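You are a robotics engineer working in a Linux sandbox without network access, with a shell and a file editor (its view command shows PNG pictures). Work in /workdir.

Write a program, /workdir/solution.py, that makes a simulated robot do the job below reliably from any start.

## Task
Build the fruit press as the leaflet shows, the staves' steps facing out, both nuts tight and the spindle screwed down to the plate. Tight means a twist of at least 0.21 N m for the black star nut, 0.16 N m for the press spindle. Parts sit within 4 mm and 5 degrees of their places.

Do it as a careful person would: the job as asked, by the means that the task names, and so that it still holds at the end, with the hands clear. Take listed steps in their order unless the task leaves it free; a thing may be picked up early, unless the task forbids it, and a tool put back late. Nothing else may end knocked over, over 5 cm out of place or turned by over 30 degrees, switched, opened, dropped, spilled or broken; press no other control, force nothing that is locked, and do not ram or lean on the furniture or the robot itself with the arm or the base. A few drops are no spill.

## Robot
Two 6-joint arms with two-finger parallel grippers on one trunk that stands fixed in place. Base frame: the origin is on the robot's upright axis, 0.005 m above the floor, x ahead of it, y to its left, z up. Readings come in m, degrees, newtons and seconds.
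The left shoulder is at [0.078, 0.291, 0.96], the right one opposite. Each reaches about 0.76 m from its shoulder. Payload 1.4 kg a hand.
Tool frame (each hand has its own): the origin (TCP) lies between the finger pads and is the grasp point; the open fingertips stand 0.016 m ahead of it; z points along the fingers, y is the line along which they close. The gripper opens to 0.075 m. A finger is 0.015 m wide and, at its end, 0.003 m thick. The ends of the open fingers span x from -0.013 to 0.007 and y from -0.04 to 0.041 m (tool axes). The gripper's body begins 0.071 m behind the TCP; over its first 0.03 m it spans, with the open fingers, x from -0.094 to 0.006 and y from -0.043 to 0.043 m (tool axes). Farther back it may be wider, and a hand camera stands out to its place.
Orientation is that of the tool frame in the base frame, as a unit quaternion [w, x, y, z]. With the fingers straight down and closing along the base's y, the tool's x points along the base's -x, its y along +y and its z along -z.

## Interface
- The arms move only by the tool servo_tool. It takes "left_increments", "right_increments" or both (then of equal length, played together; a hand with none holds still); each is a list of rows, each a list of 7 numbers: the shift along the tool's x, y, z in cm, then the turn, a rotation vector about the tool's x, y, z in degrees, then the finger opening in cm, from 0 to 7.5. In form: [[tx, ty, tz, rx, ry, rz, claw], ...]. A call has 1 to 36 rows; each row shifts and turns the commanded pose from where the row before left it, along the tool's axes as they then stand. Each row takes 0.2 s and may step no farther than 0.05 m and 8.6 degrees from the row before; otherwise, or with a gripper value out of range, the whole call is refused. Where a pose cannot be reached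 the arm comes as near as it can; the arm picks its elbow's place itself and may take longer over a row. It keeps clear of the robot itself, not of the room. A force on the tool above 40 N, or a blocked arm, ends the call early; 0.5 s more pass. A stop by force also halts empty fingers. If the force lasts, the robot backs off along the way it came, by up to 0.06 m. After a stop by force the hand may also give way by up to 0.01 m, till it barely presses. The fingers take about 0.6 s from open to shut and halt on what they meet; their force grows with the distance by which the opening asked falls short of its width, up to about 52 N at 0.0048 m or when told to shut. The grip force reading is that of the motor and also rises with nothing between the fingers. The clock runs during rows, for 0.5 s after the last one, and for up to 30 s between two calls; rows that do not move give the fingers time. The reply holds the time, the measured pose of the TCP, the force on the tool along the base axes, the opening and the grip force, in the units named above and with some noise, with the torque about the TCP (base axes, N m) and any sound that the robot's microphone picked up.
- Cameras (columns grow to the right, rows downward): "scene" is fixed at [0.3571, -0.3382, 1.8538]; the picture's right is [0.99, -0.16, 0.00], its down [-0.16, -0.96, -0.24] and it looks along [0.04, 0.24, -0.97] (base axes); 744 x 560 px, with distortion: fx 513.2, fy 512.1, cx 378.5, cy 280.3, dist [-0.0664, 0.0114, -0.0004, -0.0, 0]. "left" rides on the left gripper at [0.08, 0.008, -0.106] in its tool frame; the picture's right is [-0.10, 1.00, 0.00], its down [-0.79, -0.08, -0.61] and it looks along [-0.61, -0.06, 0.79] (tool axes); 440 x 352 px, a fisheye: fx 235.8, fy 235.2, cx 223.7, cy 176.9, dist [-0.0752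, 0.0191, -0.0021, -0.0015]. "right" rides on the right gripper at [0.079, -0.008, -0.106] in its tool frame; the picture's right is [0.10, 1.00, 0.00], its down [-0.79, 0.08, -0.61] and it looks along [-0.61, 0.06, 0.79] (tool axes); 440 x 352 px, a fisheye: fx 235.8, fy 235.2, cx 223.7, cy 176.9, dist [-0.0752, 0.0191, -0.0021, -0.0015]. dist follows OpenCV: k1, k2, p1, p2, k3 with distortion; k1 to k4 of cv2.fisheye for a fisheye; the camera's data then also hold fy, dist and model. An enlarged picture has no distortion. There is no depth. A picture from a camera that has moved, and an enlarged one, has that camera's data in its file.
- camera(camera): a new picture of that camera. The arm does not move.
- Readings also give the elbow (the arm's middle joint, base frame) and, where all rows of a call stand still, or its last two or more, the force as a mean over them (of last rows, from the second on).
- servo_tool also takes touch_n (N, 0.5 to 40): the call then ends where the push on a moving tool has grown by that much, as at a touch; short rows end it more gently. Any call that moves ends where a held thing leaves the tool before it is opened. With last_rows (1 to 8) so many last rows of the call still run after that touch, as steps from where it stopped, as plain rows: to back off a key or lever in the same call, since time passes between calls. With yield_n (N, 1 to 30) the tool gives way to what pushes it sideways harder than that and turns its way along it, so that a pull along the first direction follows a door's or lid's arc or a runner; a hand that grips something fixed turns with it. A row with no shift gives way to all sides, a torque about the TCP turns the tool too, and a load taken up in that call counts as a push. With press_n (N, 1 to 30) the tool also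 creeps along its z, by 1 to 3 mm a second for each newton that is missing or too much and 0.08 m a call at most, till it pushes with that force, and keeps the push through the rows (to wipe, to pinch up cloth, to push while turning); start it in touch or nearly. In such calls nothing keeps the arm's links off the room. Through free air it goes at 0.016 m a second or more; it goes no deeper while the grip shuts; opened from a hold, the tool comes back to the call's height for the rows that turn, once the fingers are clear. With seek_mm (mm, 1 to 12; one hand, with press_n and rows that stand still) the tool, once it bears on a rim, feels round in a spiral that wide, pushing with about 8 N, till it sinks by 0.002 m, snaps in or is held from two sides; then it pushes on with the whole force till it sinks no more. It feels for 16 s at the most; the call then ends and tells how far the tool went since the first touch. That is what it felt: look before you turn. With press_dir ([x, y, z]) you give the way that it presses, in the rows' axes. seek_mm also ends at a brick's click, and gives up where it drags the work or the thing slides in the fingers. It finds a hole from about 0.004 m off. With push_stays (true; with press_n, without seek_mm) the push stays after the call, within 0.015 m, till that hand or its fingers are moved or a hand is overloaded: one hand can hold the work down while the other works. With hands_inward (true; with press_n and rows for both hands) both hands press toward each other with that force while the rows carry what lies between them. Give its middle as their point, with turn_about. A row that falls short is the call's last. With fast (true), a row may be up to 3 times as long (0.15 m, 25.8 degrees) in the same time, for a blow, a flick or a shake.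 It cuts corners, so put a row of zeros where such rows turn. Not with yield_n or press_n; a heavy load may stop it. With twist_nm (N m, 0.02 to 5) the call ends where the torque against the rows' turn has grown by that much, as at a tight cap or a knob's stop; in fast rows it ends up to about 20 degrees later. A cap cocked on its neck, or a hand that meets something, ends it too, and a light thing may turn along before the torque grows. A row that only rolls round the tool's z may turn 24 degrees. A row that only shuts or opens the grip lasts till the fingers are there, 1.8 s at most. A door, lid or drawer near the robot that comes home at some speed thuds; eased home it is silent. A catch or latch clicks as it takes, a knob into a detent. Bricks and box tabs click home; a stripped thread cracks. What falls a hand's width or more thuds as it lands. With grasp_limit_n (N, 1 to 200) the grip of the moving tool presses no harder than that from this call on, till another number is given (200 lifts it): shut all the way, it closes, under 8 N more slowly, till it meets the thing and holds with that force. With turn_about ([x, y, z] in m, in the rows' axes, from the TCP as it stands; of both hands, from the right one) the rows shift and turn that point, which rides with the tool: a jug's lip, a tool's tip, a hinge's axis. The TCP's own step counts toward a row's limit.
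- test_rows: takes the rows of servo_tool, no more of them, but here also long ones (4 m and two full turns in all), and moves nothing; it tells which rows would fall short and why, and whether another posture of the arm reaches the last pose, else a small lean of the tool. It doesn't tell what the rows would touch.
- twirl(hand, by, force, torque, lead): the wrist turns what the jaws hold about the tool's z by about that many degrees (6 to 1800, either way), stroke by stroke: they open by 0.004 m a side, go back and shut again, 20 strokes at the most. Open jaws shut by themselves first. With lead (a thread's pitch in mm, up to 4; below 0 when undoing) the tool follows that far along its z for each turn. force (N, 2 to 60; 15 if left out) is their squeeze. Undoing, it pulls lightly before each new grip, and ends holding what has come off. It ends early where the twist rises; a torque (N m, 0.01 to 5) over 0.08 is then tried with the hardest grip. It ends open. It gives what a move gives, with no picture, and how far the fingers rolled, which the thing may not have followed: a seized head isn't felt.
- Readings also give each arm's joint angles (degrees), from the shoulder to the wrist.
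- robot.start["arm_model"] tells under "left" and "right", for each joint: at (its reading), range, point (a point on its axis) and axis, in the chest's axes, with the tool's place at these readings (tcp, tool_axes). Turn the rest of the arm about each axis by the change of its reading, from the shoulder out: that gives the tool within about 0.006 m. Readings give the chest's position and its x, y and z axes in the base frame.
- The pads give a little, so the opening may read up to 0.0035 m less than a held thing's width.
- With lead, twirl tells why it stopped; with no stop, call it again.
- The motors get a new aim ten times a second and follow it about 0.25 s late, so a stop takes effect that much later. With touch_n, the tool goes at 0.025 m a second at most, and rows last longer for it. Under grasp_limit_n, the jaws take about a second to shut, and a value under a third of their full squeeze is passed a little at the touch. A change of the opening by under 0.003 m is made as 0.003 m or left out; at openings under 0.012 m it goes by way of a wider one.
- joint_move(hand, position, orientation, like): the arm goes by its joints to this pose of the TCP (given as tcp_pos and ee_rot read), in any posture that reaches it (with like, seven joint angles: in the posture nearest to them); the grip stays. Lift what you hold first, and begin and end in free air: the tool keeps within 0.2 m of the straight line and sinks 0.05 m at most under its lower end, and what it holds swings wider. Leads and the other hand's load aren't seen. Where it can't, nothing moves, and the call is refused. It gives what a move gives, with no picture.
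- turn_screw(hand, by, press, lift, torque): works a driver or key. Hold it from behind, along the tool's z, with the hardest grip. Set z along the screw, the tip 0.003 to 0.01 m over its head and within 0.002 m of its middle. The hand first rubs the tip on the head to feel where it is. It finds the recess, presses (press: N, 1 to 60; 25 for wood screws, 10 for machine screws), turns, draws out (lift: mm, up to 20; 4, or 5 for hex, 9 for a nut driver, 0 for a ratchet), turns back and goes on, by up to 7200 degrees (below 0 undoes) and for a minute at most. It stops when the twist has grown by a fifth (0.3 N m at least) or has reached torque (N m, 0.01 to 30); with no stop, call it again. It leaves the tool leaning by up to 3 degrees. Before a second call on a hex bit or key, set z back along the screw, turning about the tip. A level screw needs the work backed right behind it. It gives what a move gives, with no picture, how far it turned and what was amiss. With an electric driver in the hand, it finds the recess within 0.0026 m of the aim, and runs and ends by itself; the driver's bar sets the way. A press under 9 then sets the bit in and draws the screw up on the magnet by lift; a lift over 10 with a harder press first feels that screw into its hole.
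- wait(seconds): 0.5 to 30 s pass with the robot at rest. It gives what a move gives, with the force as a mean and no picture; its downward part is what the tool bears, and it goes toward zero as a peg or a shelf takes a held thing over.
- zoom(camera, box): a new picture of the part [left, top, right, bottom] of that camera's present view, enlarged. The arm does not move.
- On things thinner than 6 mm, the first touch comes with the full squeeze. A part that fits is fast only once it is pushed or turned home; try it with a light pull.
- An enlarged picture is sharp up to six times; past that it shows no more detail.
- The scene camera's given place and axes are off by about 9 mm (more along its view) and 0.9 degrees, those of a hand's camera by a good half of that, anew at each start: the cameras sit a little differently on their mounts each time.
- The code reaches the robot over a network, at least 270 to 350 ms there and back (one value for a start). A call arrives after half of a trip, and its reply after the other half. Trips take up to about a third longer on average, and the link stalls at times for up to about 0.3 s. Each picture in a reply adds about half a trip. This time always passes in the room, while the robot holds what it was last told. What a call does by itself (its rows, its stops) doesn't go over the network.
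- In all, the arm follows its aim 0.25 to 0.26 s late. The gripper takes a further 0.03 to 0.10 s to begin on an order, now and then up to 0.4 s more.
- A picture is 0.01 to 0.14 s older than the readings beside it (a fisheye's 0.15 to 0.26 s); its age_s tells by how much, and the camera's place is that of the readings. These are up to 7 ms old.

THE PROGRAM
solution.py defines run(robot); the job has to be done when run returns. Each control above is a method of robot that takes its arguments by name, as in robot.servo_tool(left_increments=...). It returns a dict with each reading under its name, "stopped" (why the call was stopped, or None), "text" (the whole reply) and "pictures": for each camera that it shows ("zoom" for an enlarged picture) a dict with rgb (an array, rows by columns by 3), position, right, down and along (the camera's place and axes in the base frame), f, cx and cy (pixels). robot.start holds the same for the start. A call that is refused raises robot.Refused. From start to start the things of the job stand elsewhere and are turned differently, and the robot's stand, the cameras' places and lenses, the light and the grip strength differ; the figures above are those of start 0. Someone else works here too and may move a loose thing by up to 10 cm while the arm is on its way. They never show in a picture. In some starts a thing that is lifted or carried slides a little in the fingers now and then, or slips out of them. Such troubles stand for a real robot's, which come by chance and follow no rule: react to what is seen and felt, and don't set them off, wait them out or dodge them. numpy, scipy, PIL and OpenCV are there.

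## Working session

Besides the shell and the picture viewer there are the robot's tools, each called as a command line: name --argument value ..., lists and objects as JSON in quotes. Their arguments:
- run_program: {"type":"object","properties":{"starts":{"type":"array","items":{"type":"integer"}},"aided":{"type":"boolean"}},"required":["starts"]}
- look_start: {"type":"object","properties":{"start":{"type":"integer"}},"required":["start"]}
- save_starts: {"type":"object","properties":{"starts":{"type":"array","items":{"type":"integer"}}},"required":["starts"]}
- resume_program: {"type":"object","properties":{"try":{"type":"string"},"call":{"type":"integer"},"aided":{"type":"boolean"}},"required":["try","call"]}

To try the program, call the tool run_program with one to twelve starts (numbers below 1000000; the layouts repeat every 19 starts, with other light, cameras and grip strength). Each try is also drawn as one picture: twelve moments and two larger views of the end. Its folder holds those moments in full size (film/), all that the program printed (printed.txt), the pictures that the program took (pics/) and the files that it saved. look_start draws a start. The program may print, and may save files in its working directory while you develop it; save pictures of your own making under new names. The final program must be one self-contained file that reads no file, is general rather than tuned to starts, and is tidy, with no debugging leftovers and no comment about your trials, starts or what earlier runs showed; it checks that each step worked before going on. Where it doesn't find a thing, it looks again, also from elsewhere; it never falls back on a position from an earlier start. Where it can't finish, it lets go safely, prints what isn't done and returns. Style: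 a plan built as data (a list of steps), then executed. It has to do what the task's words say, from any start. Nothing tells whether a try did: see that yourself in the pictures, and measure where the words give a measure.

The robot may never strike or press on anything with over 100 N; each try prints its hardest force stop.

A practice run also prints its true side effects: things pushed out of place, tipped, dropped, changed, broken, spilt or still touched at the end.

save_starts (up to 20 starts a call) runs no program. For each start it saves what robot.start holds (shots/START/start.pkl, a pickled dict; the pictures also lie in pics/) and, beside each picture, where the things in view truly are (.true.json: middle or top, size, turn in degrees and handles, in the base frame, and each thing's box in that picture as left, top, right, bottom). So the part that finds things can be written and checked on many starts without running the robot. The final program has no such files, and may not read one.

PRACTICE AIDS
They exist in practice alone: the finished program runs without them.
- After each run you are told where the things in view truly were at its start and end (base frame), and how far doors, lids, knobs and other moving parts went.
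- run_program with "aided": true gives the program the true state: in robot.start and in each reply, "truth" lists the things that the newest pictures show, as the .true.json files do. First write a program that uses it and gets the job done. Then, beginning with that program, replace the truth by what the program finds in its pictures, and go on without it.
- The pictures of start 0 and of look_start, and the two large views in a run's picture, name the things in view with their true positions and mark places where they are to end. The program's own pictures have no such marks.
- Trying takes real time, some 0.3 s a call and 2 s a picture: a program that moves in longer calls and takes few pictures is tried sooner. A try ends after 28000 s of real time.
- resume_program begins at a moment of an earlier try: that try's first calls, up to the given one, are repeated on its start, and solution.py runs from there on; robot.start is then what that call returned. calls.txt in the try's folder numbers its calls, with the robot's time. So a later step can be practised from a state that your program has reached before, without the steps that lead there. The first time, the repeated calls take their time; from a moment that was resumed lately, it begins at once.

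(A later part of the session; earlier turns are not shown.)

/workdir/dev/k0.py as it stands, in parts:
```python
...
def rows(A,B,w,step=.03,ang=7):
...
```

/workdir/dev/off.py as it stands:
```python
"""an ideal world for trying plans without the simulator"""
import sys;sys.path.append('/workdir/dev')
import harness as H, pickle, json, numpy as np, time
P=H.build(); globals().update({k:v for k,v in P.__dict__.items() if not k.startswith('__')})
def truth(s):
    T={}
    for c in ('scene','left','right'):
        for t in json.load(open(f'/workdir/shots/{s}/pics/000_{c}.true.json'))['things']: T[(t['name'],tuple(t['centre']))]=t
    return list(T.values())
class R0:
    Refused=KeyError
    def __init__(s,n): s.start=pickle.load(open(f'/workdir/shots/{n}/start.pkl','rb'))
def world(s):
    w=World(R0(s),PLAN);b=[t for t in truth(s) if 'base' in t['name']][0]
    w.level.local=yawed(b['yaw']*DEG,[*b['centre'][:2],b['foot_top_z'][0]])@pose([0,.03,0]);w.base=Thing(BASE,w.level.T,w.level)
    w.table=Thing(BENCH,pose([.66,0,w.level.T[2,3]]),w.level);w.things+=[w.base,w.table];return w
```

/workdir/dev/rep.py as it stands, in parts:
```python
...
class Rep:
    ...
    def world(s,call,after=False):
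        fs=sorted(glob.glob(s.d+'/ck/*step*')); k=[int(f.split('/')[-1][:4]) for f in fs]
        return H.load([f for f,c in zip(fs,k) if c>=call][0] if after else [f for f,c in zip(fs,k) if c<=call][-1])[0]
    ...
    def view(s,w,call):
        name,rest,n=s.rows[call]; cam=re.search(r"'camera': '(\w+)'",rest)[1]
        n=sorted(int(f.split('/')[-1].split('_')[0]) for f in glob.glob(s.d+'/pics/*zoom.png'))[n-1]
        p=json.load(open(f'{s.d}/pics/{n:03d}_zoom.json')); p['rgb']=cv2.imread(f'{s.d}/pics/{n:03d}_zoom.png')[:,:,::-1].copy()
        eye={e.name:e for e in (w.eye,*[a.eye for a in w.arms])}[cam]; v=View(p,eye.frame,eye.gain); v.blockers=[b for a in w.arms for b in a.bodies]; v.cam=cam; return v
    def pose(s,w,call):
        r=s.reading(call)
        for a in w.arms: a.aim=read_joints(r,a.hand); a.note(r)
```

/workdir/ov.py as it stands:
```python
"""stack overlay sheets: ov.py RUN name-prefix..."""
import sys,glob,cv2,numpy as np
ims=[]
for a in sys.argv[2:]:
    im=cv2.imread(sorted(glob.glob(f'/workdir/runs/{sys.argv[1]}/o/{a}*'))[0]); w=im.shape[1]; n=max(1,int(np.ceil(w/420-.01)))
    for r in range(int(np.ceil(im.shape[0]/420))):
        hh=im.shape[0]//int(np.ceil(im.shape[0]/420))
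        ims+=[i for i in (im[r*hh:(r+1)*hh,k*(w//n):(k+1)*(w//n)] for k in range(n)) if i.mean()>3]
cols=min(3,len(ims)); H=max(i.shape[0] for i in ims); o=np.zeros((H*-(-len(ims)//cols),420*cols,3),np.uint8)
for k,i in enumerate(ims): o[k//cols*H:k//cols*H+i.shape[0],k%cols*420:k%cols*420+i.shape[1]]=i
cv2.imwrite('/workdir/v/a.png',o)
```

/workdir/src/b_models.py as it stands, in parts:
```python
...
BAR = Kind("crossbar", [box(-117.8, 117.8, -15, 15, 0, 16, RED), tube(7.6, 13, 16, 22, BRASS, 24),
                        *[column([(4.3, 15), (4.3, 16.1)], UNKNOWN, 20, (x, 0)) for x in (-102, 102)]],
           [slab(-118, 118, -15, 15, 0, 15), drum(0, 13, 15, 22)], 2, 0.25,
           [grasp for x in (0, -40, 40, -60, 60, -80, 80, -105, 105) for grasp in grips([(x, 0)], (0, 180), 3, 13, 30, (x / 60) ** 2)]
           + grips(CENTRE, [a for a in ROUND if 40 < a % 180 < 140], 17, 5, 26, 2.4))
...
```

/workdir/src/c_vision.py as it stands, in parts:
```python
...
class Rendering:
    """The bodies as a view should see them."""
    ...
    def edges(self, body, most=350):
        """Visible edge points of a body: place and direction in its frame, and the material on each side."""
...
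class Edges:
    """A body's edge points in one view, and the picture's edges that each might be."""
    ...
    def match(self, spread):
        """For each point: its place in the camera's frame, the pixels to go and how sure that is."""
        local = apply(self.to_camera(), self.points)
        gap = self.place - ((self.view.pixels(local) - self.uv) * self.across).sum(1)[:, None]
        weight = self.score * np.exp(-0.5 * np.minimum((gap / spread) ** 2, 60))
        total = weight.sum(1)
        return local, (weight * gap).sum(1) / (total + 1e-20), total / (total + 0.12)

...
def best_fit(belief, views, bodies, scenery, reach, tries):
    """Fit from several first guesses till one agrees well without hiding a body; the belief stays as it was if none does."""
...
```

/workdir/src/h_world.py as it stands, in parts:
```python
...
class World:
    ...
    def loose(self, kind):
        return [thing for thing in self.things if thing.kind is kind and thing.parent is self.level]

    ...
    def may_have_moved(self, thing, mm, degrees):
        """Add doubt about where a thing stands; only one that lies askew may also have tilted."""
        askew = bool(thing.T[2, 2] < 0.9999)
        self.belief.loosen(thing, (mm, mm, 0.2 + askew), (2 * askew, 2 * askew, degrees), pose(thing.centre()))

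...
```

```bash
cd /workdir; cat src/z_main.py; ./lr 046_start1026 815 1010 | head -150
```

```text
# ---------------------------------------------------------------- the job

Step = namedtuple("Step", "what skill kind count places gates degrees thread pitch torque", defaults=(None, 1, None, (), 1.5, 0, 0, 0))


def turned(count, *place, phase=0):
    """Poses at a place on the press (mm), evenly turned."""
    return yawed((phase + np.arange(count) * 360 / count) * DEG, np.array(place) * MM)


POCKETS = turned(8, 0, 0, 0) @ pose(np.array([0, 58.5, 60]) * MM)
POST_ENDS = np.vstack([turned(24, x, 0, 194) for x in (-102, 102)])
PLAN = [
    Step("the cup under the spout", slide_in, CUP, 1, turned(24, 0, -115, 14.2)),
    *[Step(f"stave {k} in its pocket, step outward", insert_stave, STAVE, k, POCKETS, [(16, 0.7)]) for k in range(1, 9)],
    Step("the black hoop round the staves' feet", insert, BLACK_HOOP, 1, turned(2, 0, 0, 76, phase=90), [(79, 2), (57, 0.9)]),
    Step("the steel hoop on the staves' steps", insert, STEEL_HOOP, 1, turned(2, 0, 0, 133, phase=90), [(22, 1.3)]),
    Step("the plate in the basket", insert, PLATE, 1, turned(24, 0, 0, 76), [(79, 1.3)]),
    Step("the crossbar on the posts", insert, BAR, 1, turned(2, 0, 0, 178), [(27, 0.7)], (1, 1, 0.4)),
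    Step("the first nut on its thread", start_thread, NUT, 1, POST_ENDS, [(11, 0.7)], thread=7.6, pitch=1.25),
    Step("the first nut tight", tighten, NUT, 1, pitch=1.25, torque=0.21),
    Step("the second nut on its thread", start_thread, NUT, 2, POST_ENDS, [(11, 0.7)], thread=7.6, pitch=1.25),
    Step("the second nut tight", tighten, NUT, 2, pitch=1.25, torque=0.21),
    Step("the spindle in its thread", start_thread, SPINDLE, 1, turned(24, 0, 0, 173), [(27, 0.9)], thread=16.8, pitch=4),
    Step("the spindle tight on the plate", tighten, SPINDLE, 1, pitch=4, torque=0.16),
]


def undone(world):
    return [step for step in PLAN if sum(thing.tight or not step.torque for thing in world.fitted(step.kind)) < step.count]


def free_hands(world):
    """Put down what the hands still hold, or leave it where it is half in its place, and get the fingers clear."""
    for arm in world.arms:
        if thing := arm.held:
            arm.grip(0, thing.kind.squeeze)
            if not grasps_that_fit(arm, thing.kind).any() and arm.width < 0.0025:
                world.forget(thing)
                thing.put(thing.T, world.level)
                arm.held = None
            elif thing.place and thing.sits_well(thread=world.steps[thing.kind].thread):
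                let_go(world, arm, thing.T, world.base)
            else:
                with contextlib.suppress(Trouble):
                    inspect(world, arm, [arm.eye, world.eye], [thing], 0.008)
                try:
                    put_down(world, arm, shun=world.last_seen or None)
                except Blocked:
                    set_down_here(world, arm)
        if clearance(arm, arm.q, world.things) < 0.012:
            arm.grip(max(arm.opening, arm.width + 0.006 * (arm.width > arm.opening + 0.002)))
            arm.travel([displaced(arm, arm.q, height * Z) for height in (0.015, 0.04)])


def audit(world):
    """Look closely at all that is fitted."""
    for kind in world.steps:
        for thing in world.fitted(kind) if kind is NUT else ():
            world.check([thing])
        if kind not in (NUT, STAVE):
            world.check(world.fitted(kind))
    world.park()
    world.review()
    world.park()


def run(robot):
    world, setbacks, shaken = World(robot, PLAN), Counter(), False
    while True:
        what = "".join(step.what for step in undone(world)[:1]) or "the last check"
        try:
            if not world.surveyed:
                world.survey()
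            if shaken:
                free_hands(world)
                for thing in world.things:
                    world.classify(thing)
                world.park()
            world.review()
            CHECKPOINT(world, f"step{len(PLAN) - len(undone(world))}")  # DEV
            shaken = False
            if steps := undone(world):
                steps[0].skill(world, steps[0])
                continue
            audit(world)
            if not undone(world):
                return print("The press is built.")
            raise Trouble("not everything sits well")
        except (Trouble, robot.Refused) as trouble:
            print(f"Setback with {what}: {trouble}")
            LOG("TROUBLE", what, trouble, TRACE())  # DEV
            shaken = True
            setbacks[what] += 5 if isinstance(trouble, Hopeless) else 1
            if setbacks[what] >= 15:
                break
    for tidy_up in (free_hands, World.park):
        with contextlib.suppress(Trouble, robot.Refused):
            tidy_up(world)
    print("Not done:", "; ".join(step.what for step in undone(world)) or what)
817 seen [-0.59 -0.18 0.68 0.39 0.63 0.49] 0.32 |1x 3 (0.71, 489) (0.71, 456)
822 seen [-0.7 0.05 -0.04 -0.12 0.2 0.19] 0.34 |1x 3 (0.69, 420) (0.71, 416)
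830 CHECKPOINT step10 real 1582 cpu 95 MB 334 |1x 1 (0.75, 179)
830 plan steel hoop 4.52 [(0), (236), (336)] right 237 lean 30 4
835 Setback with the steel hoop on the staves' steps: the steel hoop is not where it was expected |3x 2 (0.18, 307)
835 TROUBLE the steel hoop on the staves' steps the steel hoop is not where it was expected ['run:86', 'insert:318', 'fetch:182', 'take:169', 'pick_up
856 searched [0.67 -0.31 0.78] 2 [] |1x 1 (0.77, 242)
856 CHECKPOINT search real 1626 cpu 99 MB 334
862 CHECKPOINT step10 real 1634 cpu 100 MB 334
862 plan steel hoop 5.48 [(0), (254), (336)] right 315 lean 42 19
867 settle [-4.29 -0.33 -11.71 0.15 0.75 -0.27] 1.99 |1x 2 (0.82, 346)
868 settle [-1.86 0.01 -2.98 0.24 -0.01 0.23] 0.70
870 settle [0.38 -0.22 -1.44 0.06 -0.03 0.12] 0.92 |1x 1 (0.79, 227)
871 gripped steel hoop 315 2.6 3.4 0.00
874 in hand [0.77 -0.43 0.39 -0.39 0.28 -0.57] |1x 2 (0.75, 453)
879 settle [3.21 0.33 4.36 -0.28 -0.82 0.03] 1.61 |1x 2 (0.71, 486)
880 settle [3.33 0.27 4.08 -0.28 -0.7 -0.08] 1.52
881 settle [1.31 -0.54 2.67 -0.46 -0.02 -0.44] 0.89
887 plan steel hoop 0.0 [(0), (2)] right 30 lean 42 2 |1x 2 (0.83, 414)
892 settle [-4.64 2.89 -14.2 0.47 1.1 0.93] 2.56 |1x 2 (0.77, 234)
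893 settle [0.04 -0.46 0.36 -0.59 -0.74 0.49] 0.55
895 settle [-2.97 1.76 -2.34 0.22 0.85 0.29] 2.59 |1x 1 (0.75, 148)
896 settle [-1.85 -0.62 -1.12 -0.22 0.43 -0.01] 1.66
897 settle [-0.93 0.84 -1.32 -0.08 0.32 0.24] 1.09
898 gripped steel hoop 30 8.6 9.6 0.00
899 !! servo_tool stopped in row 7 (right hand): the held thing left the tool; the commanded pose is now the measured one ['stopped in row 7 (right ha
900 Setback with the steel hoop on the staves' steps: stopped in row 7 (right hand): the held thing left the tool; the commanded pose is now the measu
900 TROUBLE the steel hoop on the staves' steps stopped in row 7 (right hand): the held thing left the tool; the commanded pose is now the measured on
920 searched [0.47 -0.59 0.78] 2 [] |1x 1 (0.76, 242)
920 CHECKPOINT search real 1719 cpu 104 MB 334
926 CHECKPOINT step10 real 1727 cpu 105 MB 334
926 plan steel hoop 0.0 [(0), (2)] right 30 lean 42 2
931 settle [-2.32 0.57 -9.05 0.15 0.34 -0.49] 1.35 |1x 2 (0.77, 229)
932 settle [-1.69 -0.35 -1.41 0.09 -0.04 -0.25] 0.49
934 settle [0.69 -1.21 -1.47 0.15 -0.06 -0.18] 1.16 |1x 1 (0.73, 144)
935 settle [-0.51 -1.33 -0.96 -0.71 0.58 -0.42] 1.20
936 settle [-0.5 -1.34 -0.94 -0.68 0.49 -0.51] 1.19
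937 settle [0.48 0.38 -0.78 -0.7 0.51 -0.25] 0.80
938 gripped steel hoop 30 8.6 9.6 0.00
941 in hand [0.23 -0.06 0.83 0.5 -0.39 -0.34] |1x 2 (0.73, 290)
942 !! servo_tool stopped in row 5 (right hand): the held thing left the tool; the commanded pose is now the measured one ['stopped in row 5 (right ha
943 Setback with the steel hoop on the staves' steps: stopped in row 5 (right hand): the held thing left the tool; the commanded pose is now the measu
943 TROUBLE the steel hoop on the staves' steps stopped in row 5 (right hand): the held thing left the tool; the commanded pose is now the measured on
964 searched [0.53 -0.53 0.78] 2 [] |1x 1 (0.76, 241)
964 CHECKPOINT search real 1782 cpu 108 MB 334
970 CHECKPOINT step10 real 1790 cpu 109 MB 334
970 plan steel hoop 0.05 [(0), (2)] right 28 lean 30 2
975 Setback with the steel hoop on the staves' steps: the steel hoop is not where it was expected |3x 2 (0.34, 194)
975 TROUBLE the steel hoop on the staves' steps the steel hoop is not where it was expected ['run:86', 'insert:318', 'fetch:182', 'take:169', 'pick_up
994 searched [0.48 -0.55 0.78] 2 [] |1x 1 (0.76, 239)
994 CHECKPOINT search real 1824 cpu 111 MB 334
1000 CHECKPOINT step10 real 1832 cpu 112 MB 334
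1000 plan steel hoop 0.05 [(0), (2)] right 28 lean 30 2
1005 Setback with the steel hoop on the staves' steps: the steel hoop is not where it was expected |3x 2 (0.33, 195)
1005 TROUBLE the steel hoop on the staves' steps the steel hoop is not where it was expected ['run:86', 'insert:318', 'fetch:182', 'take:169', 'pick_u
```

```bash
cd /workdir; ./lr 046_start1034 1060 1140 | head -60; ls runs/046_start1034/o | awk '$1>="1060" && $1<"1110"' | tr '\n' ' '; echo; ls runs/046_start1026/o | awk '$1>="0820" && $1<"1010"' | tr '\n' ' '
```

```text
1062 seen [0.55 1.06 -0.11 -0.1 0.13 -0. ] 0.99 |1x 3 (0.66, 81) (0.77, 250)
1070 CHECKPOINT step12 real 2224 cpu 191 MB 333 |1x 1 (0.79, 141)
1070 plan crossbar 0.09 [(0), (1)] right 12 lean 48 2
1075 Setback with the crossbar on the posts: the crossbar is not where it was expected |3x 2 (0.47, 515)
1075 TROUBLE the crossbar on the posts the crossbar is not where it was expected ['run:86', 'insert:318', 'fetch:182', 'take:169', 'pick_up:76', 'reac
1095 searched [0.37 -0.25 0.78] 2 [] |1x 1 (0.77, 229)
1095 CHECKPOINT search real 2265 cpu 194 MB 333
1101 CHECKPOINT step12 real 2272 cpu 195 MB 333
1101 plan crossbar 0.08 [(0), (1)] right 12 lean 48 2
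1106 Setback with the crossbar on the posts: the crossbar is not where it was expected |3x 2 (0.48, 520)
1106 TROUBLE the crossbar on the posts the crossbar is not where it was expected ['run:86', 'insert:318', 'fetch:182', 'take:169', 'pick_up:76', 'reac
1124 searched [0.37 -0.25 0.78] 2 [] |1x 1 (0.78, 229)
1124 CHECKPOINT search real 2308 cpu 198 MB 333
1130 CHECKPOINT step12 real 2317 cpu 199 MB 333
1130 plan crossbar 0.08 [(0), (1)] right 12 lean 48 2
1135 Setback with the crossbar on the posts: the crossbar is not where it was expected |3x 2 (0.16, 484)
1135 TROUBLE the crossbar on the posts the crossbar is not where it was expected ['run:86', 'insert:318', 'fetch:182', 'take:169', 'pick_up:76', 'reac
1062_179.jpg 1064_180.jpg 1075_181.jpg 1075_182.jpg 1075_183.jpg 1080_184.jpg 1106_185.jpg 1106_186.jpg 1106_187.jpg 1109_188.jpg 
0822_132.jpg 0824_133.jpg 0835_134.jpg 0835_135.jpg 0835_136.jpg 0840_137.jpg 0867_138.jpg 0870_139.jpg 0874_140.jpg 0878_141.jpg 0887_142.jpg 0892_143.jpg 0895_144.jpg 0904_145.jpg 0931_146.jpg 0934_147.jpg 0941_148.jpg 0947_149.jpg 0975_150.jpg 0975_151.jpg 0975_152.jpg 0978_153.jpg 1005_154.jpg 1005_155.jpg 1005_156.jpg 1008_157.jpg 
```

```bash
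cd /workdir; python ov.py 046_start1034 1075_181 1075_183 1106_185; cp v/a.png v/b.png; python ov.py 046_start1026 0975_150 0975_152 1005_154
```

```text
(no output)
```

View /workdir/v/b.png

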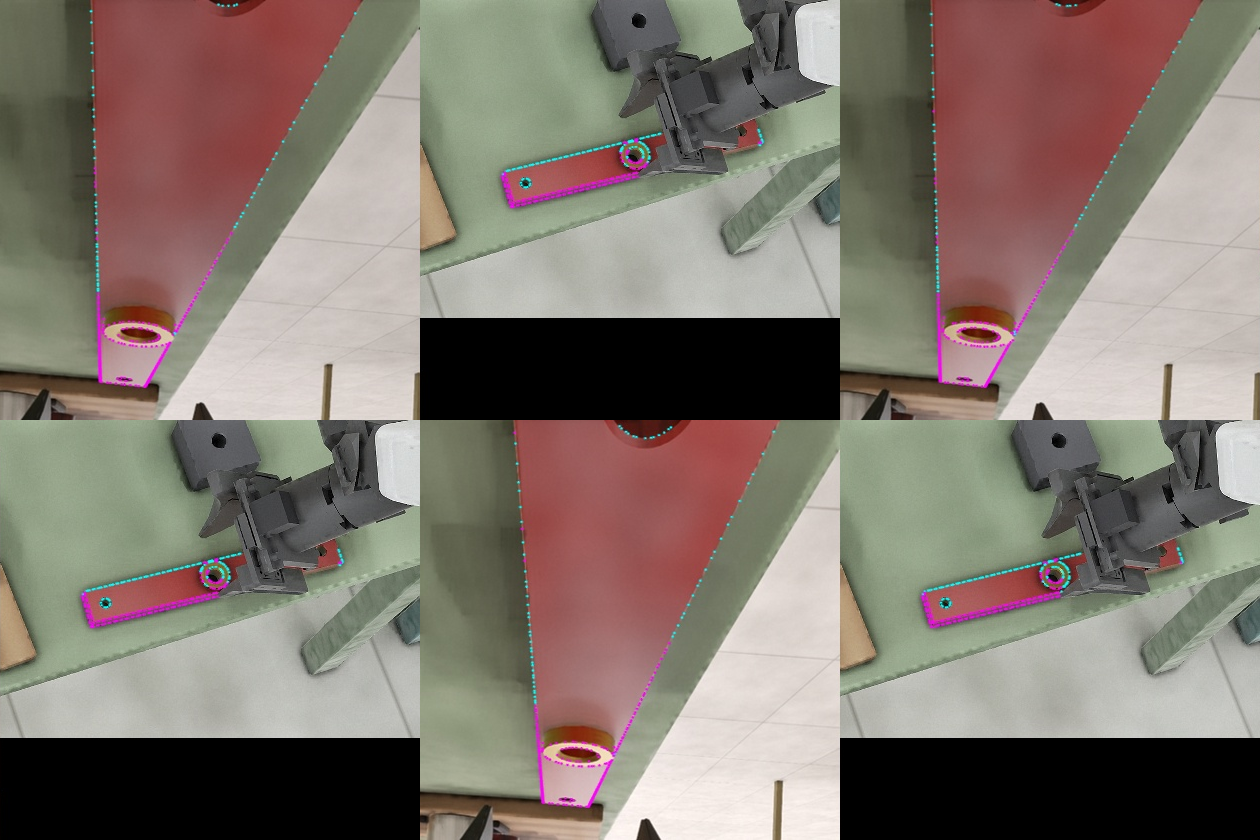

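View /workdir/v/a.png

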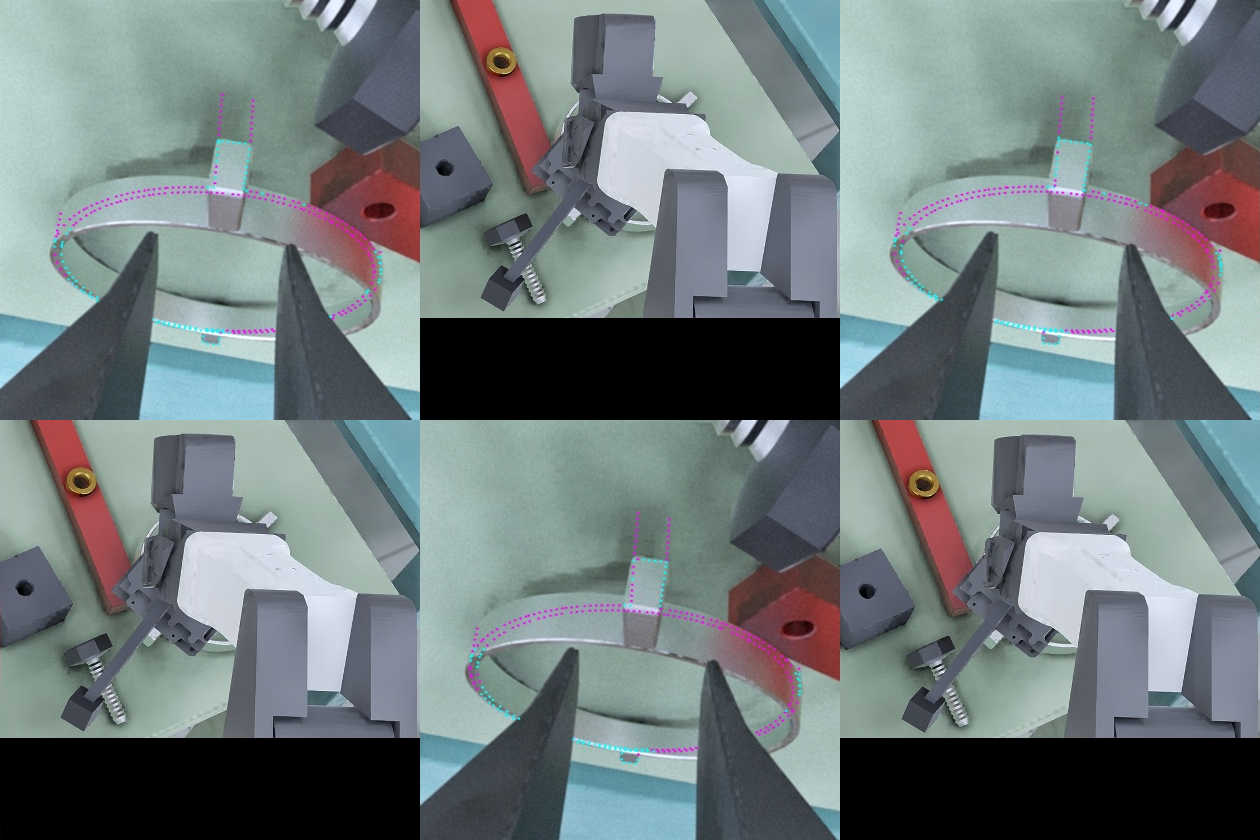

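```bash
cd /workdir; sed -n 95,438p src/c_vision.py
```

```text
    if green.sum() < 20:
        return None
    tone = np.c_[g / 0.3, (r - g) / 0.03, (g - b) / 0.04][green]
    alike = np.abs(tone[:, None] - tone[::5]).max(2) < 1
    return np.float32([133, 152, 130]) / np.median(pixels[green][alike[:, alike.sum(0).argmax()]], 0)


def sample(image, uv):
    flat = uv.reshape(-1, 2).astype(np.float32)
    count = len(flat)
    flat = np.pad(flat, ((0, 256 - count % 256), (0, 0))).reshape(-1, 256, 2)
    out = cv2.remap(image, flat, None, cv2.INTER_LINEAR, borderMode=cv2.BORDER_REPLICATE)
    return out.reshape((-1,) + image.shape[2:])[:count].reshape(uv.shape[:-1] + image.shape[2:])


class View:
    """An enlarged (undistorted) picture and the frame of the camera that took it."""

    def __init__(self, picture, camera, gain):
        self.camera, self.blockers = camera, []
        self.rgb = picture["rgb"]  # DEV
        self.f, self.middle = picture["f"], np.array([picture["cx"], picture["cy"]]) - 0.5
        self.size = np.array(picture["rgb"].shape[1::-1])
        self.colour = log_colours(picture["rgb"], gain)

    def pixels(self, local):
        return self.f * local[..., :2] / np.maximum(local[..., 2:], 1e-3) + self.middle

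    def project(self, points):
        return self.pixels(apply(inv(self.camera.T), points))

    def inside(self, uv, border=0):
        return np.all((uv >= border) & (uv <= self.size - 1 - border), -1)

    def rays(self, uv):
        return np.concatenate([(uv - self.middle) / self.f, np.ones(uv.shape[:-1] + (1,))], -1)

    def disc(self, body):
        """The direction to a body, the angle that it spans from there, and its depth."""
        centre = apply(inv(self.camera.T) @ body.T, body.mesh.centre)
        share = body.mesh.radius / norm(centre)
        return unit(centre), np.arcsin(share) if share < 1 else np.pi, centre[2]

    def shows(self, body):
        way, span, _ = self.disc(body)
        rays = unit(self.rays(self.size * np.array([(0.5, 0.5), (0, 0), (0, 1), (1, 0), (1, 1)])))
        return np.arccos(min(way @ rays[0], 1)) < span + np.arccos((rays @ rays[0]).min())

    def overlap(self, a, b):
        (way_a, span_a, _), (way_b, span_b, _) = self.disc(a), self.disc(b)
        return np.arccos(min(way_a @ way_b, 1)) < span_a + span_b

    def on_level(self, uv, height):
        T = self.camera.T
        d = self.rays(uv) @ T[:3, :3].T
        return T[:3, 3] + d * (height - T[2, 3]) / np.minimum(d[..., 2:], -1e-3)


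class Rendering:
    """The bodies as a view should see them."""

    def __init__(self, view, bodies):
        self.view, self.placed = view, {}
        to_camera = inv(view.camera.T)
        parts = [(np.zeros((0, 3, 3)), np.zeros((0, 3)), np.zeros(0, int), np.zeros(0, int))]
        for number, body in enumerate(bodies):
            mesh, T = body.mesh, to_camera @ body.T
            points, normals = apply(T, mesh.points), mesh.normals @ T[:3, :3].T
            corners = points[mesh.faces]
            front = (corners[:, 0] * normals).sum(1) < 0
            self.placed[body] = number, T, front
            shown = front & (corners[..., 2].max(1) > 0.002)
            parts.append((corners[shown], normals[shown], mesh.material[shown], np.full(shown.sum(), number)))
        corners, self.normals, self.material, self.owner = (np.concatenate(p) for p in zip(*parts))
        self.offset = (corners[:, 0] * self.normals).sum(1)
        grazed = self.offset > -0.45 * norm(corners[:, 0], axis=1)
        self.material = np.where(grazed & np.isin(self.material, (BLACK, GREY)), GLOSS, self.material)
        self.rims = np.cross(corners, np.roll(corners, -1, 1))
        uv, behind = view.pixels(corners), 1e6 * (corners[..., 2:].min(1) < 0.002)
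        self.low, self.high = uv.min(1) - behind, uv.max(1) + behind
        self.material, self.owner = np.r_[self.material, UNKNOWN], np.r_[self.owner, -1]
        self.normals, self.offset = np.vstack([self.normals, np.zeros(3)]), np.r_[self.offset, 1]

    def cast(self, uv):
        """The nearest triangle (-1 for none) and its depth under each pixel."""
        order = np.argsort(uv[:, 0])
        start = np.searchsorted(uv[order, 0], self.low[:, 0])
        count = np.searchsorted(uv[order, 0], self.high[:, 0]) - start
        t = np.repeat(np.arange(len(start)), count)
        p = order[np.arange(len(t)) + np.repeat(start - np.cumsum(count) + count, count)]
        near = (uv[p, 1] >= self.low[t, 1]) & (uv[p, 1] <= self.high[t, 1])
        t, p = t[near], p[near]
        rays = self.view.rays(uv)
        hit = (np.einsum("nij,nj->ni", self.rims[t], rays[p]) <= 0).all(1)
        t, p = t[hit], p[hit]
        z = self.offset[t] / np.minimum((rays[p] * self.normals[t]).sum(1), -1e-9)
        far_first = np.argsort(-z)
        face, depth = np.full(len(uv), -1), np.full(len(uv), np.inf)
        face[p[far_first]], depth[p[far_first]] = t[far_first], z[far_first]
        return face, depth

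    def edges(self, body, most=350):
        """Visible edge points of a body: place and direction in its frame, and the material on each side."""
        mesh, view = body.mesh, self.view
        number, T, front = self.placed[body]
        facing = front[mesh.sides].sum(1)
        ends = mesh.points[mesh.edges[(facing == 1) | (mesh.crease & (facing == 2))]]
        seen = apply(T, ends.reshape(-1, 3)).reshape(-1, 2, 3)
        length = np.minimum(norm(np.diff(view.pixels(seen), axis=1)[:, 0], axis=1), 600) * (seen[..., 2].min(1) > 0.01)
        total = np.r_[0, np.cumsum(length)]
        along = np.arange(1.5, total[-1], max(3.0, total[-1] / 6000))
        k = np.searchsorted(total, along) - 1
        way = ends[k, 1] - ends[k, 0]
        points = ends[k, 0] + way * ((along - total[k]) / length[k])[:, None]
        keep = np.flatnonzero(view.inside(view.pixels(apply(T, points)), 4))
        keep = keep[::len(keep) // (3 * most) + 1]
        points, way = points[keep], unit(way[keep])
        local, uv, across = edge_pixels(view, T, points, way)
        face, depth = self.cast(np.vstack([uv, uv - 1.6 * across, uv + 1.6 * across]))
        (_, a, b), (z, za, zb) = face.reshape(3, -1), np.minimum(depth, 9).reshape(3, -1)
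        flat = (same_stuff(self.material[a], self.material[b]) & ((self.normals[a] * self.normals[b]).sum(1) > 0.93)
                & (np.abs(za - zb) < 0.004))
        fold = ((self.normals[b] - self.normals[a])[:, :2] * across).sum(1)
        on_both = np.all([np.abs((local * self.normals[s]).sum(1) - self.offset[s]) < 0.001 for s in (a, b)], 0)
        hued = np.isin(self.material[[a, b]], (TABLE, WOOD, RED)).all(0) & (self.material[a] != self.material[b])
        groove = on_both & (fold < -0.3) & ~hued
        keep = np.flatnonzero((z > local[:, 2] - 0.0008) & ~flat & ~groove
                              & ((self.owner[a] == number) | (self.owner[b] == number)))
        keep = keep[np.linspace(0, len(keep) - 1, min(most, len(keep))).astype(int)]
        return points[keep], way[keep], self.material[a[keep]], self.material[b[keep]]


def edge_pixels(view, T, points, way):
    local = apply(T, points)
    uv = view.pixels(local)
    d = unit(view.pixels(local + 1e-4 * way @ T[:3, :3].T) - uv)
    return local, uv, np.c_[-d[:, 1], d[:, 0]]


# Ranges of the three log colours for each material, as seen next to the table's green.
LOOKS = np.array([
    [(-9, 9), (-9, 9), (-9, 9)],
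    [(-1.0, 0.4), (-0.16, -0.085), (0.10, 0.20)],
    [(-1.5, 0.4), (0.10, 0.28), (0.17, 0.44)],
    [(-2.1, 0.1), (0.40, 1.50), (-0.07, 0.20)],
    [(-2.8, -0.42), (-0.11, 0.06), (-0.09, 0.09)],
    [(-0.7, 0.7), (-0.16, 0.16), (-0.06, 0.19)],
    [(-0.85, 0.7), (-0.05, 0.05), (-0.04, 0.09)],
    [(-1.2, 0.5), (0.00, 0.25), (0.38, 1.50)],
    [(-2.2, -0.15), (-0.05, 0.04), (-0.18, 0.01)],
    [(-2.8, 0.7), (-0.11, 0.12), (-0.14, 0.14)],
], np.float32)
SOFTNESS = np.float32([0.2, 0.035, 0.05])


def same_stuff(a, b):
    return (a == b) | ((np.maximum(a, b) == GLOSS) & np.isin(np.minimum(a, b), (BLACK, GREY)))


def likeness(colour, material):
    """How much colours look like a material, from 0 to 1."""
    low, high = LOOKS[material, :, 0], LOOKS[material, :, 1]
    off = (np.maximum(low - colour, 0) + np.maximum(colour - high, 0)) / SOFTNESS
    return np.exp(-0.5 * (off * off).sum(-1))


class Edges:
    """A body's edge points in one view, and the picture's edges that each might be."""

    def __init__(self, rendering, body, reach, most):
        self.view, self.body = rendering.view, body
        self.points, self.way, a, b = rendering.edges(body, most)
        _, self.uv, self.across = edge_pixels(self.view, self.to_camera(), self.points, self.way)
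        steps = np.arange(-reach - 3, reach + 4)
        line = SHADE * sample(self.view.colour, self.uv[:, None] + steps[:, None] * self.across[:, None])
        plain = same_stuff(a, b)
        dark = np.isin([a, b], (BLACK, GREY, GLOSS, STEEL, WHITE)).any(0)
        gain = np.where((plain | dark)[:, None], np.float32([1, 1.5, 1]), np.float32([0.25, 2, 1]))
        level = np.exp(line[..., :1])
        slope = np.dstack([(level[:, 4:-2] - level[:, 2:-4]) / level.mean(1, keepdims=True), line[:, 4:-2, 1:] - line[:, 2:-4, 1:]])
        strength = norm(slope * gain[:, None], axis=2)
        fits = []
        for side, own, other in ((line[:, :-6], a, b), (line[:, 6:], b, a)):
            unknown = (own == UNKNOWN)[:, None]
            like = likeness(side, np.where(own == UNKNOWN, other, own)[:, None])
            fits.append(np.where(unknown, 1 - 0.7 * like, 0.08 + 0.92 * like))
        left, mid, right = strength[:, :-2], strength[:, 1:-1], strength[:, 2:]
        score = (mid >= left) * (mid > right) * mid ** 2 / (mid ** 2 + np.where(plain, 0.1, 0.16)[:, None] ** 2)
        score = score * (fits[0] * fits[1])[:, 1:-1]
        place = steps[4:-4] + 0.5 * (right - left) / np.maximum(2 * mid - left - right, 1e-6)
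        best = np.argsort(-score, 1)[:, :4]
        self.score, self.place = np.take_along_axis(score, best, 1), np.take_along_axis(place, best, 1)
        self.worth = np.where(plain, 0.35, 1.0)

    def to_camera(self):
        return inv(self.view.camera.T) @ self.body.T

    def match(self, spread):
        """For each point: its place in the camera's frame, the pixels to go and how sure that is."""
        local = apply(self.to_camera(), self.points)
        gap = self.place - ((self.view.pixels(local) - self.uv) * self.across).sum(1)[:, None]
        weight = self.score * np.exp(-0.5 * np.minimum((gap / spread) ** 2, 60))
        total = weight.sum(1)
        return local, (weight * gap).sum(1) / (total + 1e-20), total / (total + 0.12)

    def agreement(self, spread):
        return (self.match(spread)[2] * self.worth).sum(), self.worth.sum()

    def jacobian(self, local):
        """Pixels that each point moves across its edge for a small move of the body."""
        push = np.c_[self.across, -(self.across * local[:, :2]).sum(1) / local[:, 2]] * self.view.f / local[:, 2:]
        push = push @ self.to_camera()[:3, :3]
        return np.c_[push, np.cross(self.points, push)]


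Fit = namedtuple("Fit", "quality count")
GOOD_FIT, FAIR_FIT, POOR_FIT = 0.62, 0.56, 0.42


def support(result):
    """A measure by which to compare shapes with different numbers of edges."""
    return result.count * (result.quality - POOR_FIT)


def fit(belief, views, bodies, scenery=(), reach=0.006, most=300, guess=0.0):
    """Update the belief till the bodies' edges, which may be `reach` off, lie on those of the pictures.

    Gives for each body the share of its visible edges that were found, and how many are visible.
    """
    moved, found = np.zeros(len(belief.P)) + guess, []
    belief.move(moved)
    for width in [reach / 2.2 ** k for k in range(8) if reach / 2.2 ** k > 0.0012] + [0.0005]:
        found = []
        for view in views:
            shown = [body for body in bodies if view.shows(body)]
            everything = dict.fromkeys([*bodies, *scenery, *view.blockers])
            rendering = shown and Rendering(view, [b for b in everything if any(view.overlap(b, s) for s in shown)])
            for body in shown:
                scale = view.f / max(view.disc(body)[2], 0.08)
                pixels = float(np.clip(width * scale, 2, 45))
                edges = Edges(rendering, body, int(1.3 * pixels) + 3, most if width < 0.003 else most // 2)
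                if len(edges.points) > 5:
                    found.append((edges, pixels, 0.0003 * scale))
        if not found:
            break
        A = np.vstack([belief.link(edges.body, edges.view.camera) for edges, _, _ in found])
        PA = belief.P @ A.T
        S, H, g = A @ PA, np.zeros((len(A), len(A))), np.zeros(len(A))
        for shrink in (0.7, 0.6, 0.5, 0.45, 0.4):
            for k, (edges, pixels, rough) in zip(range(0, len(A), 6), found):
                spread = max(pixels * shrink, 0.9)
                local, gap, sure = edges.match(spread)
                J = edges.jacobian(local)
                weight = sure * edges.worth / ((spread ** 2 + rough ** 2) * (2 + len(gap) / 40))
                H[k:k + 6, k:k + 6], g[k:k + 6] = J.T @ (J * weight[:, None]), J.T @ (weight * gap)
            gain = PA @ inv(np.eye(len(A)) + H @ S)
            step = gain @ (g + H @ A @ moved) - moved
            belief.move(step)
            moved += step
    else:
        P = belief.P - gain @ H @ PA.T
        belief.P = (P + P.T) / 2
    DEBUG_FIT(views, found)  # DEV
    sums = {b: np.sum([e.agreement(max(1.5, r)) for e, _, r in found if e.body is b] + [(0, 1e-9)], 0) for b in bodies}
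    return {body: Fit(hits / count, count) for body, (hits, count) in sums.items()}


def best_fit(belief, views, bodies, scenery, reach, tries):
    """Fit from several first guesses till one agrees well without hiding a body; the belief stays as it was if none does."""
    rng, before = np.random.default_rng(0), belief.save()
    best, counts = (0.0, before), None
    for attempt in range(tries):
        result = fit(belief, views, bodies, scenery, reach, guess=belief.draw(rng) if attempt else 0.0)
        counts = counts or [f.count for f in result.values()]
        quality = min((f.quality * min(2 * f.count / count, 1) for f, count in zip(result.values(), counts)
                       if max(f.count, count) > 15), default=0.0)
        LOG("   fit", len(views), *[(round(f.quality, 2).item(), int(f.count)) for f in result.values()])  # DEV
        if quality > best[0]:
            best = quality, belief.save()
        belief.restore(before)
        if best[0] > GOOD_FIT - 0.02 * attempt:
            break
    if best[0] > POOR_FIT:
        belief.restore(best[1])
    return best[0]


class Eye:
    """One of the robot's cameras."""

    def __init__(self, robot, name, frame):
        picture = robot.start["pictures"][name]
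        self.robot, self.name, self.frame = robot, name, frame
        self.size = np.array(picture["rgb"].shape[1::-1])
        self.focal = np.array([picture["f"], picture.get("fy", picture["f"])])
        self.middle = np.array([picture["cx"], picture["cy"]])
        self.fisheye, self.bend = picture.get("model") == "fisheye", picture.get("dist", (0, 0))[:2]
        w, h = self.size // 6
        gain = white_balance(cv2.blur(picture["rgb"], (4, 4))[h:-h, w:-w].reshape(-1, 3))
        self.gain = np.ones(3) if gain is None else gain

    def pixels(self, local):
        off = norm(local[..., :2], axis=-1, keepdims=True) + 1e-9
        angle = np.minimum(np.arctan2(off, local[..., 2:]), 1.4 if self.fisheye else 1.0)
        r = angle if self.fisheye else np.tan(angle)
        return local[..., :2] / off * r * (1 + self.bend[0] * r ** 2 + self.bend[1] * r ** 4) * self.focal + self.middle

    def faces(self, point):
        """Whether a point is well in a hand camera's picture, and not behind the fingers."""
        u, v = self.pixels(apply(inv(self.frame.T), point)) / self.size
        return 0.2 < u < 0.8 and 0.14 < v < 0.47

    def zoom(self, low, high):
        box = [int(v) for v in (*low, *high)]
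        return View(self.robot.zoom(camera=self.name, box=box)["pictures"]["zoom"], self.frame, self.gain)

    def tiles(self, points):
        """Enlarged views that together show the points, as far as they are in sight."""
        uv = self.pixels(apply(inv(self.frame.T), points))
        limit = self.size * (1, 0.6 if self.fisheye else 1)
        uv = uv[np.all((uv > 0) & (uv < limit), 1)]
        if len(uv) < 10:
            return []
        low, span = uv.min(0), np.maximum(np.ptp(uv, axis=0), 40)
        count = np.ceil(span / 230)
        return [self.zoom(np.maximum(low + span * k / count - 22, 0), np.minimum(low + span * (k + 1) / count + 22, self.size))
                for k in grid(*map(np.arange, count))]

    def at(self, points, margin=0.01):
        """An enlarged view of the points, or None if they are out of sight."""
        local = apply(inv(self.frame.T), points)
        uv = self.pixels(local)
        uv = uv[np.all((uv > 0) & (uv < self.size), 1)]
        if len(uv) < 0.25 * len(local):
            return None
        half = np.ptp(uv, axis=0) / 2 + margin * self.focal / norm(local.mean(0))
        half = np.maximum(half, max(self.size[0] / 12, 0.7 * half.max()))
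        centre = (uv.min(0) + uv.max(0)) / 2
        return self.zoom(np.maximum(centre - half, 0), np.minimum(centre + half, self.size))


def camera_pose(picture):
    u, _, v = np.linalg.svd(np.array([picture["right"], picture["down"], picture["along"]]).T)
    return pose(picture["position"], u @ v)
```

```bash
cd /workdir; cat dev/runner.py | head -150; cat dev/rep.py
```

```text
import sys;sys.path.append('/workdir/dev')
import harness as H, traceback, os, re, json, collections
def run(robot):
    P,r=H.begin(robot); P.print=H.LOG
    cfg=json.load(open('/workdir/dev/cfg.json')); n=H.which(robot); H.LOG('start',n,os.getcwd())
    if n not in cfg['full'] and cfg['short']: P.PLAN=[s for s in P.PLAN if not s.torque]
    if 'upto' in cfg: undone=P.undone; P.undone=lambda w:[s for s in undone(w) if any(s is t for t in P.PLAN[:cfg['upto']])]
    count=collections.Counter(); lift=P.Arm.lift
    def lift2(a,*h):
        lift(a,*h)
        if a.held and sys._getframe(1).f_code.co_name=='pick_up':
            k=a.held.kind.name; count[k]+=1
            if f'{k}{count[k]} ' in cfg['drop'].get(str(n),''):
                H.LOG('INJECTED DROP',k); lift(a,.03); a.grip(a.width+.012); a.robot.wait(seconds=.5); a.grip(0); raise P.Stopped('injected')
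    P.Arm.lift=lift2
    try: P.run(r)
    except Exception: H.LOG(traceback.format_exc()); print(traceback.format_exc()[-400:])
"""replay helper: readings and pictures of a logged run"""
from off import *
import glob,re,cv2,ast
np.set_printoptions(precision=2,suppress=True,linewidth=220)
class Rep:
    def __init__(s,run):
        s.d=f'/workdir/runs/{run}'; s.rows={}; n=0
        for l in open(s.d+'/raw.txt'):
            c,name,rest=l.split(' ',2); n+=name=='zoom'; s.rows[int(c)]=name,rest,n
    def world(s,call,after=False):
        fs=sorted(glob.glob(s.d+'/ck/*step*')); k=[int(f.split('/')[-1][:4]) for f in fs]
        return H.load([f for f,c in zip(fs,k) if c>=call][0] if after else [f for f,c in zip(fs,k) if c<=call][-1])[0]
    def reading(s,call):
        while s.rows[call][0]=='zoom': call-=1
        return {k:ast.literal_eval(v) for k,v in re.findall(r'((?:left|right)_[a-z_ ]+): (\[[^\]]*\]|[-0-9.]+)',s.rows[call][1].replace('\\n','\n'))}
    def view(s,w,call):
        name,rest,n=s.rows[call]; cam=re.search(r"'camera': '(\w+)'",rest)[1]
        n=sorted(int(f.split('/')[-1].split('_')[0]) for f in glob.glob(s.d+'/pics/*zoom.png'))[n-1]
        p=json.load(open(f'{s.d}/pics/{n:03d}_zoom.json')); p['rgb']=cv2.imread(f'{s.d}/pics/{n:03d}_zoom.png')[:,:,::-1].copy()
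        eye={e.name:e for e in (w.eye,*[a.eye for a in w.arms])}[cam]; v=View(p,eye.frame,eye.gain); v.blockers=[b for a in w.arms for b in a.bodies]; v.cam=cam; return v
    def pose(s,w,call):
        r=s.reading(call)
        for a in w.arms: a.aim=read_joints(r,a.hand); a.note(r)
```

```bash
cd /workdir/dev; grep -n "def DEBUG_FIT" -A32 harness.py | head -60; cat > t_1034.py <<'E'
from rep import *
R=Rep('046_start1034'); w=R.world(1071)
for c in range(1068,1077): print(c,R.rows[c][0],R.rows[c][1][:80])
R.pose(w,1073); bar=w.loose(BAR)[0]
vs=[R.view(w,c) for c in (1072,1073)] if R.rows[1072][0]=='zoom' else [R.view(w,c) for c in (1074,1075)]
w.may_have_moved(bar,2,5)
print(best_fit(w.belief,vs,[bar],w.things,0.007,1))
for v in vs:
    r=Rendering(v,list(dict.fromkeys([bar,*w.things,*v.blockers]))); e=Edges(r,bar,5,300)
    loc,gap,sure=e.match(1.5); pts,way,a,b=r.edges(bar,300)
    print(v.cam,len(gap),sure.mean(),v.f,v.size)
    import collections
    d=collections.defaultdict(list)
    for i in range(len(gap)): d[(min(a[i],b[i]).item(),max(a[i],b[i]).item(),round(pts[i,2]*1000),int(np.sign(pts[i,1])))].append(sure[i])
    for k in sorted(d): print('  ',k,len(d[k]),round(np.mean(d[k]),2))
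    cv2.imwrite(f'/workdir/v/{v.cam}.png',v.rgb[:,:,::-1])
E
python t_1034.py; grep -n "UNKNOWN, TABLE\|UNKNOWN," ../src/b_models.py | head -3
```

```text
25:def DEBUG_FIT(views,found):
26-    S['last']=views,found
27-    if S['pics'] and S['out'] and views and not hasattr(views[0],'old') and sys._getframe(2).f_code.co_name!='try_pose':
28-        S['fits']+=1; sheet([overlay(v,found) for v in views],4,f"o/{S['calls']:04d}_{S['fits']%1000:03d}.jpg")
29-def build(src='/workdir/src'):
30-    global P
31-    P=types.ModuleType('press'); sys.modules['press']=P
32-    P.__dict__.update(LOG=LOG,DEBUG_FIT=DEBUG_FIT,CHECKPOINT=checkpoint,COMPARE=compare,TRACE=lambda:[f"{f.name}:{f.lineno}" for f in traceback.extract_tb(sys.exc_info()[2])])
33-    for f in sorted(glob.glob(src+'/[a-z]_*.py')): exec(compile(open(f).read(),f,'exec'),P.__dict__)
34-    P.View.__getstate__=lambda v:{**v.__dict__,'colour':None}
35-    def back(v,d): v.__dict__.update(d); v.colour=P.log_colours(v.rgb,v.gain)
36-    P.View.__setstate__=back
37-    init=P.View.__init__
38-    def init2(v,picture,camera,gain): init(v,picture,camera,gain); v.gain=gain
39-    P.View.__init__=init2
40-    return P
41-def shared():
42-    d={'robot':S['robot'],'grip':P.GRIPPER_MESH}
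43-    for k,v in P.__dict__.items():
44-        if isinstance(v,P.Kind): d[k]=v; d[k+'.mesh']=v.mesh
45-    for i,m in enumerate(P.FINGER_MESHES+P.LINK_MESHES[:4]): d[f'm{i}']=m
46-    return d
47-def dump(obj,name):
48-    ids={id(v):k for k,v in shared().items() if v is not None}
49-    class W(pickle.Pickler):
50-        def persistent_id(s,o): return ids.get(id(o))
51-    with open(name,'wb') as f: W(f).dump(obj)
52-def load(name):
53-    d=shared()
54-    class R(pickle.Unpickler):
55-        def persistent_load(s,k): return d[k]
56-    out=R(open(name,'rb')).load(); w=out[0]
57-    w.steps={s.kind:s for s in P.PLAN if s.places is not None}; w.__dict__.setdefault('last_seen',[]); w.__dict__.setdefault('surveyed',True); [t.__dict__.setdefault('vacated',[]) for t in w.things]
1068 zoom {'camera': 'scene', 'box': [227, 216, 472, 441]} '2.49 times; it has an f, cx an
1069 zoom {'camera': 'scene', 'box': [428, 34, 673, 260]} '2.43 times; it has an f, cx and
1070 zoom {'camera': 'scene', 'box': [428, 216, 673, 441]} '2.46 times; it has an f, cx an
1071 servo_tool {'right_increments': [[0.0, -0.0, 0.0, -0.0, 0.0, 0.0, 5.4], [0.0, -0.0, 0.0, -0
1072 servo_tool {'right_increments': [[-0.468, -0.947, -1.267, -1.911, 1.507, -2.475, 5.4], [0.2
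1073 joint_move {'hand': 'right', 'position': [0.374934968151812, -0.2602657098214347, 0.8016316
1074 zoom {'camera': 'right', 'box': [184, 0, 324, 167]} '1.73 times; it has an f, cx and 
1075 zoom {'camera': 'scene', 'box': [436, 218, 560, 342]} '4.52 times; it has an f, cx an
1076 servo_tool {'left_increments': [[-0.267, 0.814, -1.091, -1.345, 1.626, -0.296, 3.46], [0.31
[0 0]    fit 2 (0.47, 516)
0.47285340986656416
right 300 0.34804262333084324 407.9 [440 440]
   (0, 3, 16, -1) 3 0.41
   (0, 3, 16, 1) 7 0.51
   (1, 3, 16, -1) 108 0.43
   (1, 3, 16, 1) 100 0.38
   (1, 7, 16, 1) 3 0.4
   (1, 7, 20, 1) 1 0.66
   (1, 7, 21, 1) 1 0.28
   (1, 7, 22, 1) 2 0.17
   (2, 3, 16, -1) 7 0.32
   (2, 3, 16, 1) 9 0.32
   (3, 7, 17, 1) 1 0.31
   (3, 7, 18, -1) 1 0.36
   (3, 7, 18, 1) 1 0.31
   (3, 7, 19, -1) 1 0.36
   (3, 7, 21, -1) 1 0.04
   (3, 7, 22, -1) 9 0.03
   (3, 7, 22, 1) 8 0.02
   (7, 7, 22, -1) 20 0.19
   (7, 7, 22, 1) 17 0.14
scene 300 0.5586471959437231 2901.6 [744 564]
   (0, 3, 16, -1) 6 0.87
   (0, 3, 16, 1) 7 0.89
   (1, 3, 0, -1) 8 0.31
   (1, 3, 0, 1) 61 0.32
   (1, 3, 2, -1) 1 0.32
   (1, 3, 10, 1) 1 0.88
   (1, 3, 13, -1) 1 0.88
   (1, 3, 14, 1) 1 0.89
   (1, 3, 16, -1) 66 0.84
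   (1, 3, 16, 1) 6 0.79
   (1, 7, 16, -1) 2 0.88
   (1, 7, 22, -1) 3 0.83
   (3, 3, 4, 1) 1 0.06
   (3, 3, 15, 1) 1 0.05
   (3, 3, 16, -1) 7 0.35
   (3, 3, 16, 1) 62 0.38
   (3, 7, 16, -1) 3 0.59
   (3, 7, 16, 1) 5 0.35
   (3, 7, 17, 1) 1 0.39
   (3, 7, 20, -1) 1 0.89
   (3, 7, 21, 1) 1 0.88
   (3, 7, 22, -1) 16 0.76
   (3, 7, 22, 1) 17 0.51
   (3, 9, 16, 1) 1 0.89
   (7, 7, 22, -1) 10 0.77
   (7, 7, 22, 1) 11 0.5
55:        vague = np.isin(materials, (UNKNOWN, STEEL) if RED in materials else UNKNOWN)
154:                        *[column([(4.3, 15), (4.3, 16.1)], UNKNOWN, 20, (x, 0)) for x in (-102, 102)]],
173:TRUNK = Kind("trunk", [box(-70, 170, -425, 425, 835, 893, UNKNOWN), column([(30, 893), (30, 1650)], UNKNOWN, 8, (-30, 0))],
```

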